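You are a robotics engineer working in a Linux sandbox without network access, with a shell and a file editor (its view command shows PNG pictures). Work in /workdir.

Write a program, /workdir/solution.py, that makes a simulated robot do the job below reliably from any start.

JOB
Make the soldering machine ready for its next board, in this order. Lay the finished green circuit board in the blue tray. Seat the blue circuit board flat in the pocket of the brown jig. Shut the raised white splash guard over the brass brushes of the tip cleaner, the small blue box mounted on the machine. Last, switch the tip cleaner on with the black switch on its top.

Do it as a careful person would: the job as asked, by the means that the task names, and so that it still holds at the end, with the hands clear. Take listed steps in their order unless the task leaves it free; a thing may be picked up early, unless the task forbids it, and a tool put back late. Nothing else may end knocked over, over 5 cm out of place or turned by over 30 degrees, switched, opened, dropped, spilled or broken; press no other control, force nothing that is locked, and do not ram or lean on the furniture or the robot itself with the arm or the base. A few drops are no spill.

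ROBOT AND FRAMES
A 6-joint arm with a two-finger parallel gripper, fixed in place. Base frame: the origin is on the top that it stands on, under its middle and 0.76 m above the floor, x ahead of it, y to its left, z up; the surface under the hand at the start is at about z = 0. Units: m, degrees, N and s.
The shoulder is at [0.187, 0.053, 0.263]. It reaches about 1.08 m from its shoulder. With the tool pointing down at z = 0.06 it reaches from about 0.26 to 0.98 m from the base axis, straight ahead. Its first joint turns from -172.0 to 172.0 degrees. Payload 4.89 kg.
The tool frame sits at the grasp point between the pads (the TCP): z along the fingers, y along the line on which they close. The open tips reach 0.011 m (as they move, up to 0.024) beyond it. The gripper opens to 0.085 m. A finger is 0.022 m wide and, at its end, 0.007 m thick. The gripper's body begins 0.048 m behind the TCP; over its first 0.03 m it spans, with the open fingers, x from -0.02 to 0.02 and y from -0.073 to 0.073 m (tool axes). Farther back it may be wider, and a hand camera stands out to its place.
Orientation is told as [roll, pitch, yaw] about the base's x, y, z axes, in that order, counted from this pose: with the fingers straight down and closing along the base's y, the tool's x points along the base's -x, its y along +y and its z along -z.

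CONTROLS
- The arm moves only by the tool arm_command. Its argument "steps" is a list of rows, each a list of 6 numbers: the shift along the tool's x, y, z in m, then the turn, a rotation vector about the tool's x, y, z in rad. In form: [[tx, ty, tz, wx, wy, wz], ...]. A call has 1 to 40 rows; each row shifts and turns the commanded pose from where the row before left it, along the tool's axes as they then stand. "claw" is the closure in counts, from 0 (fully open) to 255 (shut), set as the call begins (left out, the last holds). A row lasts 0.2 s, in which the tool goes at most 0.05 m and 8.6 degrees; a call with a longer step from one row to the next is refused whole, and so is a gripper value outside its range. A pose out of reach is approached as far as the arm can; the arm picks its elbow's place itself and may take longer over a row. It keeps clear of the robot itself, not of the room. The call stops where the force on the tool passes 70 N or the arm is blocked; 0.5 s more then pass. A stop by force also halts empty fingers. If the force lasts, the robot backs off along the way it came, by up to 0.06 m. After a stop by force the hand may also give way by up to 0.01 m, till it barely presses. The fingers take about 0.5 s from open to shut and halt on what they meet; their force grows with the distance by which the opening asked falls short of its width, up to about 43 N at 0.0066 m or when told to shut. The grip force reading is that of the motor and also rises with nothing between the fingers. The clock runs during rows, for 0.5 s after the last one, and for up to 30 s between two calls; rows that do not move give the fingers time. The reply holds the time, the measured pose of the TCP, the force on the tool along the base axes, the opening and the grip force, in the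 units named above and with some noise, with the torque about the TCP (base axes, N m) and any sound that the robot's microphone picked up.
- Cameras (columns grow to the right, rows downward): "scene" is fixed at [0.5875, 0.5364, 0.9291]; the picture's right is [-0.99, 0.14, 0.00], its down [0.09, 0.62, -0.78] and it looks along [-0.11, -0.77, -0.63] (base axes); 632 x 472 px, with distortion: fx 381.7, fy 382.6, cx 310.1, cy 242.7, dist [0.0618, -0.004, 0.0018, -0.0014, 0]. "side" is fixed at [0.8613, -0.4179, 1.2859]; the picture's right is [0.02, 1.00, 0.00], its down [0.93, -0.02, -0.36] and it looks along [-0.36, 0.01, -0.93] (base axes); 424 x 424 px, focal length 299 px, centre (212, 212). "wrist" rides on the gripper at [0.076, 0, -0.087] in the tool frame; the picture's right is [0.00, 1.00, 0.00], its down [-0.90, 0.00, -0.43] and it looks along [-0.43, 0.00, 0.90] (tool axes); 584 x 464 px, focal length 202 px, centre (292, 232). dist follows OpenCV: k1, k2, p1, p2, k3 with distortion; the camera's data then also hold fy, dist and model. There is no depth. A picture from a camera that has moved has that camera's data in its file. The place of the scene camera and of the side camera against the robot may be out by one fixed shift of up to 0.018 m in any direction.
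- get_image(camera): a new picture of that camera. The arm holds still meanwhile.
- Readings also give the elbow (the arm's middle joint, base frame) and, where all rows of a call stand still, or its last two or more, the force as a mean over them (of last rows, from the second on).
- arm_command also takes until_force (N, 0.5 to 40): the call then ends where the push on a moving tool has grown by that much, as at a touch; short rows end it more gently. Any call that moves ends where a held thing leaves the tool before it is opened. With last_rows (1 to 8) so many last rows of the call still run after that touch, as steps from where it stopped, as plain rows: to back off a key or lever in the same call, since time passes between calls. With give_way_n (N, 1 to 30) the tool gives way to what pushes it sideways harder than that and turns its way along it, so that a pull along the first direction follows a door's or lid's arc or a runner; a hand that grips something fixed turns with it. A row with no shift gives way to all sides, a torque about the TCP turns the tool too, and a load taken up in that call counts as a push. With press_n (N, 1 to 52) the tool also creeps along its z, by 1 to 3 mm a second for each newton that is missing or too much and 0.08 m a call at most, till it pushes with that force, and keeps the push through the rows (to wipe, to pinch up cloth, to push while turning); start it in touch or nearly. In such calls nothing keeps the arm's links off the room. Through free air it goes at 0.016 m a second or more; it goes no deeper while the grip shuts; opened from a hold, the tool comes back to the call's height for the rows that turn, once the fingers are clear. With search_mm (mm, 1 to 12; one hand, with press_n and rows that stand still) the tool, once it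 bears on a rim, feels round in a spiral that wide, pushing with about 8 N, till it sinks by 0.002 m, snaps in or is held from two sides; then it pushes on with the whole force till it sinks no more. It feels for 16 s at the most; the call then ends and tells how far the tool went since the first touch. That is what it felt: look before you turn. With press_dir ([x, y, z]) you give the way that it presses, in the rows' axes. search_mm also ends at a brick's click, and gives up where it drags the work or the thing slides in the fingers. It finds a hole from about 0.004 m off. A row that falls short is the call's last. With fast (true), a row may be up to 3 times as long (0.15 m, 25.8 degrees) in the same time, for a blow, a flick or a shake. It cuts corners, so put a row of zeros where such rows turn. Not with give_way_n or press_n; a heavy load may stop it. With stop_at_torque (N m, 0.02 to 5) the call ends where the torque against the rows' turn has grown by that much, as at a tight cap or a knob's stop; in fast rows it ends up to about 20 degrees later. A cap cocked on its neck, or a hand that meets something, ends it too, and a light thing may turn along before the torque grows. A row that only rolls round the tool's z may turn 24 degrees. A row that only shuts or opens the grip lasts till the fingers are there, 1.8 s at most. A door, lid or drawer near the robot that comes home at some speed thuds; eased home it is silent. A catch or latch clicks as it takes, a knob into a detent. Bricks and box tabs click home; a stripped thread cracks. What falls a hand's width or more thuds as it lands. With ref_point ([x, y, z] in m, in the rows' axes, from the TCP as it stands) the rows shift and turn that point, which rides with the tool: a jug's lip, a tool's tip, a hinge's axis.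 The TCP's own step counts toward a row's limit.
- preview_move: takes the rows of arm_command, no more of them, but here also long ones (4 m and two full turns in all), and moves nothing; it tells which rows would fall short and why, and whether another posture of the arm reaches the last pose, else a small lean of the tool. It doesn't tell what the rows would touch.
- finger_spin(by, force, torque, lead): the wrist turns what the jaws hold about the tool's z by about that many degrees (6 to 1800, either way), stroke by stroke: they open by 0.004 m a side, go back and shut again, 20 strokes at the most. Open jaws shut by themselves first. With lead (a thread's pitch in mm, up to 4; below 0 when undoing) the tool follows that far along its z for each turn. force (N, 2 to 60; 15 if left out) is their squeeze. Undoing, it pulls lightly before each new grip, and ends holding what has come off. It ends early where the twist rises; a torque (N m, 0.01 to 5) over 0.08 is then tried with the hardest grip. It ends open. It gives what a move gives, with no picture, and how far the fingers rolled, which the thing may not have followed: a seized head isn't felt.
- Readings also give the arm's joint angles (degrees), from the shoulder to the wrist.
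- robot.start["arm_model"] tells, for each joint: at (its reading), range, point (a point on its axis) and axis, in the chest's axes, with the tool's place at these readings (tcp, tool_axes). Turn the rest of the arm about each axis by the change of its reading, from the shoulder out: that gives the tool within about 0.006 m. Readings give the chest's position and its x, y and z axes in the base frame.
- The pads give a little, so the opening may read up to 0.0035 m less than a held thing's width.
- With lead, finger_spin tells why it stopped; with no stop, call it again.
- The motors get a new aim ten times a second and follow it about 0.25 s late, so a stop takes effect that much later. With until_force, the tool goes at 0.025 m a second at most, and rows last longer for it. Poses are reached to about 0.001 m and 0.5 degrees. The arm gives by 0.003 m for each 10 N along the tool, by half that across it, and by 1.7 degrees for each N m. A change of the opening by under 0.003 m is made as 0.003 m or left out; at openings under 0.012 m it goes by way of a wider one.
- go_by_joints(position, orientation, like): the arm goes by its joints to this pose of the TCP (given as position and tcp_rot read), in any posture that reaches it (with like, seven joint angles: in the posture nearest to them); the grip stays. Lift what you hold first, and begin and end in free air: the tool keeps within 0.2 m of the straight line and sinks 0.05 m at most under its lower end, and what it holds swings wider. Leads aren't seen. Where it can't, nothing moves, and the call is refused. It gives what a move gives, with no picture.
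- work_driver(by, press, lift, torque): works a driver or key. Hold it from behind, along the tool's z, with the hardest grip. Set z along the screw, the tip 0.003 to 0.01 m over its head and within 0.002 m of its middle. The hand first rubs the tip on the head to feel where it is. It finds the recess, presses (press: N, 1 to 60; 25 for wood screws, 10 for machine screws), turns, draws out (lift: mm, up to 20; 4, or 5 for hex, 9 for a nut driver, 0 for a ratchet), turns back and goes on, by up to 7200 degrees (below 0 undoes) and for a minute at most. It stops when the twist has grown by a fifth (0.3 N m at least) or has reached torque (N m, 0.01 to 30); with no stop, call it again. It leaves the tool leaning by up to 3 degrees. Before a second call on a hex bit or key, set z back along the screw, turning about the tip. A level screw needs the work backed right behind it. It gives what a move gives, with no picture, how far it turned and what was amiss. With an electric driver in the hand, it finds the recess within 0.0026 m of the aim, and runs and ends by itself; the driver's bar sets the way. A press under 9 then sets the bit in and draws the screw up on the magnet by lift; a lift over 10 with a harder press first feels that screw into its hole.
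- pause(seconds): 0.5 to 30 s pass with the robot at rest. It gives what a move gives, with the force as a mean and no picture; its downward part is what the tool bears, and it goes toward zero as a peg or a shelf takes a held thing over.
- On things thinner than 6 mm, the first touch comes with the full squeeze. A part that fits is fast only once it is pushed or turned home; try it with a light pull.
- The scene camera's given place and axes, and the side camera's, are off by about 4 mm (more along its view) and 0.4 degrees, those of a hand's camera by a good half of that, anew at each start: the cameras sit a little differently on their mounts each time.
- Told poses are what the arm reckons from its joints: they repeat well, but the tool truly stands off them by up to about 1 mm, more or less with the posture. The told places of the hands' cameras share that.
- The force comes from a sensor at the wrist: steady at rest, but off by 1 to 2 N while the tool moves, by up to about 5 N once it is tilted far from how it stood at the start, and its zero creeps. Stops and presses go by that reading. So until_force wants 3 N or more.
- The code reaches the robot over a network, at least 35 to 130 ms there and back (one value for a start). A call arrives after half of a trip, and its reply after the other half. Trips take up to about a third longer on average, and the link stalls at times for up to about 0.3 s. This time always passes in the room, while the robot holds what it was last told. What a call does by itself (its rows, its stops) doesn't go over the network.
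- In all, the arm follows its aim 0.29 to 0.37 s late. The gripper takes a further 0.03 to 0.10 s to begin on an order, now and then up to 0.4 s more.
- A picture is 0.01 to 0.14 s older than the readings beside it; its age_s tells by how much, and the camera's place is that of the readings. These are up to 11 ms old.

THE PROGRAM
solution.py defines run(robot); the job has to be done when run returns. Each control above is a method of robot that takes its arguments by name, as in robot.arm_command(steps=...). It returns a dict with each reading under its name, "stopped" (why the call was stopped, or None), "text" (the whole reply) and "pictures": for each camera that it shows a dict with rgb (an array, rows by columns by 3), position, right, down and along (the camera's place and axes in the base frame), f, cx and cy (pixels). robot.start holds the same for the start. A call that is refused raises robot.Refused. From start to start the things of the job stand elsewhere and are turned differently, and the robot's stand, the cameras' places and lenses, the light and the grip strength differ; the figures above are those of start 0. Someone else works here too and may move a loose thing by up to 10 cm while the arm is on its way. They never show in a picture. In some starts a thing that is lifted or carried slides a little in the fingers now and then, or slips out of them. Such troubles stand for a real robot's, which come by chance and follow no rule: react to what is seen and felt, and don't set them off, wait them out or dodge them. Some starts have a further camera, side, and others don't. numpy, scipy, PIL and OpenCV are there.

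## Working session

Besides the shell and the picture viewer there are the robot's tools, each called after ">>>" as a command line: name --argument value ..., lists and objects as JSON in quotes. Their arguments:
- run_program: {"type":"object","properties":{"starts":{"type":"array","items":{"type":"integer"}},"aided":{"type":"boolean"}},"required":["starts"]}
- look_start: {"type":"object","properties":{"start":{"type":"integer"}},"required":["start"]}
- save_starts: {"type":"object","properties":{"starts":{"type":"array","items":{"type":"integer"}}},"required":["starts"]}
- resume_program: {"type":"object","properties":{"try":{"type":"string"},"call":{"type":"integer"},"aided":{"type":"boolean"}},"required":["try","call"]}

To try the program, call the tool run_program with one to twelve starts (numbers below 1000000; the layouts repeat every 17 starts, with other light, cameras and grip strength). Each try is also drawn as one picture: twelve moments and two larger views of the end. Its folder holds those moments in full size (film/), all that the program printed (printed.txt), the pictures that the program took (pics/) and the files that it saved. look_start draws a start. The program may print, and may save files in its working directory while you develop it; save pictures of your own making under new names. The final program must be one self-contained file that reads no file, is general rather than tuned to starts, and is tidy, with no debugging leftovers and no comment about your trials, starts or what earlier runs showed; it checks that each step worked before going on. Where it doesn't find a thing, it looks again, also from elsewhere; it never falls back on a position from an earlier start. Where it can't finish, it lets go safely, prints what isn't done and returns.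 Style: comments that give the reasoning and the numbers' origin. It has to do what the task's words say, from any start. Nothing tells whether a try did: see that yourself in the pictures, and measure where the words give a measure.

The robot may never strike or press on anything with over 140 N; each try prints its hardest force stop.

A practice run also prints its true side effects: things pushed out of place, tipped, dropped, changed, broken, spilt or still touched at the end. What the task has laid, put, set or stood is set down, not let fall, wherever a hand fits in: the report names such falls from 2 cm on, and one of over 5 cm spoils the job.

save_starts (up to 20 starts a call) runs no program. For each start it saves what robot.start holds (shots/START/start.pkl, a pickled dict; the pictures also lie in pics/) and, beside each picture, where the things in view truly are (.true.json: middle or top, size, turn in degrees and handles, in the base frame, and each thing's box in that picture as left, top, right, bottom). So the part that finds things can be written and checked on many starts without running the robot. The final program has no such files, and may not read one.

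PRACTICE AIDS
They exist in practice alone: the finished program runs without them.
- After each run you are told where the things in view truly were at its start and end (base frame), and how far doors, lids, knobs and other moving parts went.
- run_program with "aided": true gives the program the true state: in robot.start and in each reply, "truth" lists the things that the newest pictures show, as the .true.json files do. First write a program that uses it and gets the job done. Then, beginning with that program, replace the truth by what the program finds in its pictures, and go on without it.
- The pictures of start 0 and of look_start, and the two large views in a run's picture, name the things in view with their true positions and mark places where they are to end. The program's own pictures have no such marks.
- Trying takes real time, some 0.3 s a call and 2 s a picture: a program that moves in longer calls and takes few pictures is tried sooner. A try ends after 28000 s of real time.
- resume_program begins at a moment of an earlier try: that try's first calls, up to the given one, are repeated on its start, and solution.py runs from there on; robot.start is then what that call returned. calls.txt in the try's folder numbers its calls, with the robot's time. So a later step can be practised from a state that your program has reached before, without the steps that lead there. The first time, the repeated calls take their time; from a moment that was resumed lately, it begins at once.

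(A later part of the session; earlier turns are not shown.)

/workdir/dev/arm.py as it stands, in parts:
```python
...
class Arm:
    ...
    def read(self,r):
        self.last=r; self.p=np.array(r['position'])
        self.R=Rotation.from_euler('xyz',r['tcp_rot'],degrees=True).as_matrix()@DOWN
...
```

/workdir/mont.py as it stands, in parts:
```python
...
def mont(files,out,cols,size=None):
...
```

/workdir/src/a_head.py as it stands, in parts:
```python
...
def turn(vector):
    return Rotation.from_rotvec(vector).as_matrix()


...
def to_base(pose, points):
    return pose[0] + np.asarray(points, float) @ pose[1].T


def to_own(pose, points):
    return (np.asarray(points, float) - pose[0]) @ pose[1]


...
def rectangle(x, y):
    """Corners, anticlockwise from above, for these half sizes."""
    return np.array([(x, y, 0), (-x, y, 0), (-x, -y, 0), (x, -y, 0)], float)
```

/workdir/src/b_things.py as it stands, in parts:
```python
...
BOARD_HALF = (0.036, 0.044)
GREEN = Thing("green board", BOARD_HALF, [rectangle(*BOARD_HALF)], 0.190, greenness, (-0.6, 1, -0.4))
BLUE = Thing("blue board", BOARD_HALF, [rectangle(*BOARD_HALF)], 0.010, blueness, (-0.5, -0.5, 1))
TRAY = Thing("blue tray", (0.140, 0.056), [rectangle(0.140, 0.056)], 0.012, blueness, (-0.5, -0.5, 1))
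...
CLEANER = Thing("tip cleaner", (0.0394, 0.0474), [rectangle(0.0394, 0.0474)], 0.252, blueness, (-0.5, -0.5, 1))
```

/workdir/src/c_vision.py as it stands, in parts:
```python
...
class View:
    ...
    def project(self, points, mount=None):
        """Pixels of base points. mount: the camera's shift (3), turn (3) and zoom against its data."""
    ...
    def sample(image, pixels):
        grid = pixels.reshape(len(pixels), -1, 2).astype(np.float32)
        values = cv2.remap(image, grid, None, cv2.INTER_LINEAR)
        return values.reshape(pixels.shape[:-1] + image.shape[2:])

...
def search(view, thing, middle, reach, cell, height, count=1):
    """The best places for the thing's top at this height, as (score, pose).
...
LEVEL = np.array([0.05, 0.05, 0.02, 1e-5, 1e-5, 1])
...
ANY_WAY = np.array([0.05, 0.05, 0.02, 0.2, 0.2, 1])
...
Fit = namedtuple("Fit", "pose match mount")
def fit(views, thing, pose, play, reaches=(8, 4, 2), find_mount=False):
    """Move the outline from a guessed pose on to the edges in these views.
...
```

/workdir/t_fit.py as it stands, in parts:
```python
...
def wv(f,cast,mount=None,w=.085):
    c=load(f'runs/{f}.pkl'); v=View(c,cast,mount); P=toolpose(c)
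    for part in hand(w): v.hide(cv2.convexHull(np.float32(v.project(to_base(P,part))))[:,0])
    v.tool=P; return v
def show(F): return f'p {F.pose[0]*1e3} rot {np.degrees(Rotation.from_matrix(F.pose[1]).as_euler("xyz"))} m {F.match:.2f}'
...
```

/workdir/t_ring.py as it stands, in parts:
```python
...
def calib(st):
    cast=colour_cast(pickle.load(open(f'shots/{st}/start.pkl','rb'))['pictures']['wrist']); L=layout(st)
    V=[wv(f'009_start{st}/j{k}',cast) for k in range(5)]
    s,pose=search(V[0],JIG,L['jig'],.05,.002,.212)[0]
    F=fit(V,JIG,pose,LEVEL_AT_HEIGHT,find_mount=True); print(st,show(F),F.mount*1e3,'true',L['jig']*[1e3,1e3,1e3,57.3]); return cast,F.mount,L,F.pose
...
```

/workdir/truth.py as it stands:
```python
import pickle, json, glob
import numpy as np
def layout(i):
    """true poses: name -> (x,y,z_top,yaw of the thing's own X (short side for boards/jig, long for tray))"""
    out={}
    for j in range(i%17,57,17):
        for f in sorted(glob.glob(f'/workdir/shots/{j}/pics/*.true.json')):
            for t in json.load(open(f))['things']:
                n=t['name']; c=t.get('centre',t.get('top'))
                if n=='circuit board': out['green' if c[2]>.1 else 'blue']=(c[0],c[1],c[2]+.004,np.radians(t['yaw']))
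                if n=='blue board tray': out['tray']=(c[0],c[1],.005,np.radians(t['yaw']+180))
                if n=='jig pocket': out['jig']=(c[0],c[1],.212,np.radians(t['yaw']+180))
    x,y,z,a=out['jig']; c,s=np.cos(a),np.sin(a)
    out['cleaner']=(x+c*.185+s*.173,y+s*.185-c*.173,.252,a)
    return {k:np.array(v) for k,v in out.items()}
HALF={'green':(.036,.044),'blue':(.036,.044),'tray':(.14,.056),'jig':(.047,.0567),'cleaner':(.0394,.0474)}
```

```bash
cd /workdir; cat >> src/c_vision.py <<'E'

def ring_pixels(view, pose):
    """A board's silver corner rings, near where this pose puts them: (own points, pixels)."""
    cell = 0.00015
    x, y = np.meshgrid(*[np.arange(-40, 41) * cell] * 2)
    ring = np.exp(-((np.hypot(x, y)[20:-20, 20:-20] - 0.0019) / 0.0006) ** 2).astype(np.float32)
    points, pixels = [], []
    for point in RINGS:
        patch = view.project(to_base(pose, point + np.dstack([x, y, 0 * x])))
        likeness = cv2.matchTemplate(view.sample(view.rgb, patch)[..., 0], ring, cv2.TM_CCOEFF_NORMED)
        weight = np.maximum(likeness - (likeness.max() - 0.05), 0)
        pixel = np.tensordot(weight / weight.sum(), patch[20:-20, 20:-20], 2)
        if likeness.max() > 0.45 and view.sample(view.clear, pixel[None])[0] > 0.99:
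            points.append(point)
            pixels.append(pixel)
    return np.reshape(points, (-1, 3)), np.reshape(pixels, (-1, 2))


def fit_rings(view, pose, play):
    """Settle a board's pose on its rings, or None if fewer than three agree.

    Unlike the outline, the rings are not shifted by the board's rim or its shadow.
    """
    def moved(z):
        return pose[0] + z[:3] * play[:3], turn(z[3:] * play[3:]) @ pose[1]

    points, pixels = ring_pixels(view, pose)
    if len(points) < 3:
        return None
    best = least_squares(lambda z: np.r_[(view.project(to_base(moved(z), points)) - pixels).ravel(), 0.3 * z],
                         np.zeros(6))
    if DEBUG: print('      rings', len(points), abs(best.fun[:-6]).max())
    return moved(best.x) if abs(best.fun[:-6]).max() < 0.6 else None

E
python - <<'E'
s=open('/workdir/src/b_things.py').read()
s=s.replace('GREEN = Thing','RINGS = rectangle(0.0315, 0.0395)\nDEBUG=0\nGREEN = Thing').replace('0.190, green','0.1905, green').replace('0.010, blue','0.0105, blue')
open('/workdir/src/b_things.py','w').write(s)
E
cat src/a_head.py src/b_things.py src/c_vision.py > vis.py
cat > t_r2.py <<'E'
from t_ring import *; import vis; vis.DEBUG=0
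def ov(v,th,pose,s=2.5):
    px=v.project(to_base(pose,np.vstack(th.faces))); lo=np.maximum(px.min(0)-25,0).astype(int); hi=(px.max(0)+25).astype(int)
    s=380/max(hi-lo); im=cv2.resize(v.picture['rgb'][lo[1]:hi[1],lo[0]:hi[0],::-1],None,fx=s,fy=s,interpolation=cv2.INTER_CUBIC)
    for f in th.faces: cv2.polylines(im,[(((v.project(to_base(pose,f))-lo+.5)*s-.5)*16).astype(np.int32)],True,(0,255,255),1,cv2.LINE_AA,4)
    return im
if __name__=='__main__':
  ims=[]
  for st in (3,5,6):
    cast,m,L,J=calib(st)
    for k,n,th in (('g','green',GREEN),('b','blue',BLUE)):
        for i in (0,1,2,3,4,'hi'):
            v=wv(f'009_start{st}/{k}{i}',cast,m); s,pose=search(v,th,L[n],.05,.002,th.height)[0]; F=fit([v],th,pose,ANY_WAY); r=fit_rings(v,F.pose,ANY_WAY)
            print(k,i,show(F),'|',r and show(Fit(r,0,0)))
    for i in (0,1,4,'hi'):
        v=wv(f'009_start{st}/t{i}',cast,m); s,pose=search(v,TRAY,L['tray'],.05,.003,.012)[0]; F=fit([v],TRAY,pose,LEVEL); print('t',i,f'{s:.2f}',show(F),L['tray'][:2])
        if i==1: ims.append(ov(v,TRAY,F.pose))
    for i in range(4):
        v=wv(f'009_start{st}/c{i}',cast,m); s,pose=search(v,CLEANER,L['cleaner'],.05,.002,.252)[0]; F=fit([v],CLEANER,pose,LEVEL); print('c',i,f'{s:.2f}',show(F),L['cleaner'][:2],'in jig',to_own(J,F.pose[0])*1e3)
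        ims.append(ov(v,CLEANER,F.pose))
  mont(ims,'v/a.png',5)
E
python t_r2.py
```

```text
3 p [ 759.33 -105.32  212.  ] rot [-0.   -0.   45.29] m 0.94 [-3.81  0.83 -2.2   1.89 -0.52 -1.68  2.95] true [ 761. -104.  212.   45.]
g 0 p [613.78 -60.84 189.18] rot [ -1.22   0.34 108.49] m 0.97 | p [614.02 -61.04 190.41] rot [ -0.23  -0.25 108.49] m 0.00
g 1 p [614.07 -60.99 188.82] rot [  1.19   0.6  108.58] m 0.90 | p [614.27 -60.95 191.06] rot [ -0.25   0.53 108.55] m 0.00
g 2 p [614.51 -61.38 188.79] rot [  0.99  -0.12 108.39] m 0.66 | p [614.17 -61.2  190.78] rot [ -0.15   0.38 108.5 ] m 0.00
g 3 p [614.46 -61.14 186.43] rot [ -3.57  -1.64 109.13] m 0.62 | p [614.01 -60.95 191.07] rot [  0.5   -0.27 108.53] m 0.00
g 4 p [614.26 -60.94 188.01] rot [  1.84  -0.41 108.45] m 0.92 | p [614.5  -61.52 190.72] rot [  1.91   0.24 108.59] m 0.00
g hi p [614.11 -60.64 187.44] rot [  1.71  -1.22 108.48] m 0.93 | None
b 0 p [345.29 334.12   8.48] rot [-1.11  0.38 29.7 ] m 0.91 | p [345.49 333.65  10.42] rot [ 0.36 -0.06 29.95] m 0.00
b 1 p [344.93 334.04   8.57] rot [ 0.18  0.79 29.65] m 0.69 | p [345.47 333.61  10.89] rot [-0.7   0.19 29.84] m 0.00
b 2 p [345.29 333.38   9.31] rot [ 1.31 -0.28 29.76] m 0.73 | p [345.59 333.79  10.34] rot [-0.18  0.32 29.9 ] m 0.00
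b 3 p [345.25 333.49   9.43] rot [ 0.02 -1.38 29.9 ] m 0.93 | p [345.47 333.76  10.7 ] rot [ 0.82  0.42 29.86] m 0.00
b 4 p [345.13 334.12   8.39] rot [-2.33  0.41 29.26] m 0.93 | p [345.33 333.59  11.57] rot [ 0.2   0.01 29.98] m 0.00
b hi p [345.76 334.2    6.3 ] rot [-3.22  1.81 28.9 ] m 0.85 | p [345.7  333.54  18.42] rot [-2.54  2.41 29.83] m 0.00
t 0 0.32 p [395.  17.  12.] rot [ 0.  0. 84.] m 0.00 [0.4  0.07]
t 1 0.32 p [395.  17.  12.] rot [ 0.  0. 84.] m 0.00 [0.4  0.07]
t 4 0.32 p [395.  17.  12.] rot [ 0.  0. 84.] m 0.00 [0.4  0.07]
t hi 0.32 p [395.  17.  12.] rot [ 0.  0. 84.] m 0.00 [0.4  0.07]
c 0 0.87 p [1013.39  -94.82  249.41] rot [-0.    0.   45.13] m 0.95 [ 1.01 -0.1 ] in jig [ 186.21 -173.16   37.41]
c 1 0.88 p [1014.19  -95.07  248.42] rot [-0.    0.   45.39] m 0.86 [ 1.01 -0.1 ] in jig [ 186.59 -173.9    36.42]
c 2 0.84 p [1012.74  -95.15  251.65] rot [-0.    0.   45.08] m 0.90 [ 1.01 -0.1 ] in jig [ 185.51 -172.92   39.65]
c 3 0.84 p [1014.01  -95.38  249.64] rot [-0.   -0.   45.38] m 0.94 [ 1.01 -0.1 ] in jig [ 186.25 -173.99   37.64]
5 p [ 466.54 -613.47  212.  ] rot [-0.   -0.   -0.06] m 0.91 [-0.63 -2.49 -0.02  1.72  1.9  -0.92  1.09] true [ 464.   -612.    212.    360.03]
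g 0 p [ 337.17 -445.03  188.38] rot [ 0.34 -1.27 88.97] m 0.83 | p [ 337.19 -443.84  190.37] rot [-0.04  0.04 89.04] m 0.00
g 1 p [ 337.39 -444.2   187.53] rot [-1.96 -1.32 89.11] m 0.90 | p [ 337.12 -443.75  190.55] rot [ 0.24 -0.43 89.02] m 0.00
g 2 p [ 337.89 -443.53  189.79] rot [ 3.02  1.91 89.32] m 0.87 | p [ 337.26 -443.55  190.57] rot [ 0.08 -0.16 89.01] m 0.00
g 3 p [ 336.76 -443.88  188.72] rot [ 1.37  0.51 89.1 ] m 0.95 | p [ 336.95 -443.59  190.59] rot [-0.36  0.67 89.19] m 0.00
g 4 p [ 337.08 -444.87  188.32] rot [ 2.02 -2.05 88.29] m 0.87 | None
g hi p [ 337.05 -445.29  189.68] rot [-1.24 -1.48 88.74] m 0.84 | None
b 0 p [581.99  25.75   9.56] rot [-4.03  0.53 96.  ] m 0.78 | p [582.95  25.6   10.25] rot [ 0.11 -0.48 96.38] m 0.00
b 1 p [582.78  26.04   9.73] rot [ 0.02  1.45 96.24] m 0.77 | p [583.11  25.48  10.42] rot [-0.23 -0.03 96.41] m 0.00
b 2 p [582.77  25.88  10.  ] rot [-1.12  0.01 96.4 ] m 0.93 | p [583.25  25.66  10.57] rot [ 0.15  0.29 96.34] m 0.00
b 3 p [583.05  25.89  10.02] rot [-0.08  0.75 96.25] m 0.87 | p [583.28  25.47  10.56] rot [ 0.46 -0.43 96.37] m 0.00
b 4 p [582.56  25.71  10.13] rot [-2.12 -2.04 96.2 ] m 0.78 | p [583.26  25.27  10.46] rot [ 1.62 -0.6  96.57] m 0.00
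b hi p [582.4   25.15   7.82] rot [ -5.71 -10.81  96.97] m 0.70 | p [583.41  24.4   16.95] rot [ 1.79 -8.85 96.52] m 0.00
t 0 0.33 p [ 295. -224.   12.] rot [ 0.  0. 84.] m 0.00 [ 0.3  -0.18]
t 1 0.33 p [ 295. -224.   12.] rot [ 0.  0. 84.] m 0.00 [ 0.3  -0.18]
t 4 0.33 p [ 295. -224.   12.] rot [ 0.  0. 84.] m 0.00 [ 0.3  -0.18]
t hi 0.33 p [ 295. -224.   12.] rot [ 0.  0. 84.] m 0.00 [ 0.3  -0.18]
c 0 0.91 p [ 653.32 -786.17  249.99] rot [-0.    0.   -0.03] m 0.87 [ 0.65 -0.78] in jig [ 186.97 -172.49   37.99]
c 1 0.92 p [ 653.58 -786.03  249.91] rot [-0.    0.    0.17] m 0.87 [ 0.65 -0.78] in jig [ 187.24 -172.36   37.91]
c 2 0.87 p [ 653.12 -785.51  252.04] rot [ 0.   -0.    0.04] m 0.97 [ 0.65 -0.78] in jig [ 186.78 -171.84   40.04]
c 3 0.89 p [ 653.77 -786.74  249.23] rot [  -0.      0.   -179.93] m 0.95 [ 0.65 -0.78] in jig [ 187.43 -173.07   37.23]
6 p [740.43 122.64 212.  ] rot [  0.     0.   134.83] m 0.88 [-1.42  0.23 -0.74 -0.34  0.68  3.26 -3.56] true [741.   125.   212.   135.01]
g 0 p [776.52 -41.46 188.54] rot [ 1.22 -1.09 61.93] m 0.88 | p [776.9  -40.54 191.  ] rot [-0.05  0.7  62.74] m 0.00
g 1 p [777.91 -41.35 187.29] rot [ 0.65  1.61 62.45] m 0.78 | p [776.76 -40.82 191.02] rot [ 0.08  0.14 62.74] m 0.00
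g 2 p [777.31 -40.16 188.3 ] rot [ 1.15  1.52 62.7 ] m 0.87 | p [776.82 -40.82 190.74] rot [ 0.16 -0.23 62.74] m 0.00
g 3 p [776.69 -40.38 188.65] rot [-0.3   1.76 63.02] m 0.87 | p [777.06 -40.61 191.89] rot [ 0.53  3.23 62.87] m 0.00
g 4 p [776.47 -41.41 188.04] rot [ 0.74 -1.36 62.36] m 0.85 | None
g hi p [776.67 -41.28 187.8 ] rot [ 0.82  0.01 62.25] m 0.77 | None
b 0 p [ 279.32 -318.4     8.35] rot [-0.33  3.01 11.44] m 0.83 | p [ 279.69 -318.56   10.58] rot [-0.01  0.35 11.37] m 0.00
b 1 p [ 280.17 -319.01    9.37] rot [ 1.28  1.88 11.65] m 0.77 | p [ 279.64 -318.77   11.04] rot [ 0.45  0.37 11.31] m 0.00
b 2 p [ 279.59 -319.28   10.35] rot [ 1.15 -0.52 11.46] m 0.93 | p [ 279.37 -318.77   11.02] rot [-0.35 -0.31 11.37] m 0.00
b 3 p [ 279.76 -319.1    10.62] rot [-0.36 -0.74 11.33] m 0.92 | p [ 279.88 -318.76   10.81] rot [-0.28  0.27 11.46] m 0.00
b 4 p [ 279.81 -319.1     8.23] rot [ 3.51  3.51 11.64] m 0.72 | p [ 280.11 -318.61   12.01] rot [ 1.14  0.87 11.39] m 0.00
b hi p [ 281.26 -318.78    9.54] rot [ 8.32 16.68 13.21] m 0.81 | None
t 0 0.32 p [ 552. -350.   12.] rot [ 0.  0. 96.] m 0.00 [ 0.55 -0.3 ]
t 1 0.32 p [ 552. -350.   12.] rot [ 0.  0. 96.] m 0.00 [ 0.55 -0.3 ]
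t 4 0.32 p [ 552. -350.   12.] rot [ 0.  0. 96.] m 0.00 [ 0.55 -0.3 ]
t hi 0.32 p [ 552. -350.   12.] rot [ 0.  0. 96.] m 0.00 [ 0.55 -0.3 ]
c 0 0.88 p [730.05 376.73 250.94] rot [ -0.    0.  134.9] m 0.93 [0.73 0.38] in jig [ 187.53 -171.76   38.94]
c 1 0.88 p [729.94 376.8  250.86] rot [ -0.     0.   135.03] m 0.85 [0.73 0.38] in jig [ 187.66 -171.73   38.86]
c 2 0.84 p [730.11 375.85 252.41] rot [ -0.     0.   134.81] m 0.99 [0.73 0.38] in jig [ 186.87 -171.19   40.41]
c 3 0.84 p [730.78 377.21 249.91] rot [  0.    -0.   134.93] m 0.89 [0.73 0.38] in jig [ 187.36 -172.63   37.91]
```

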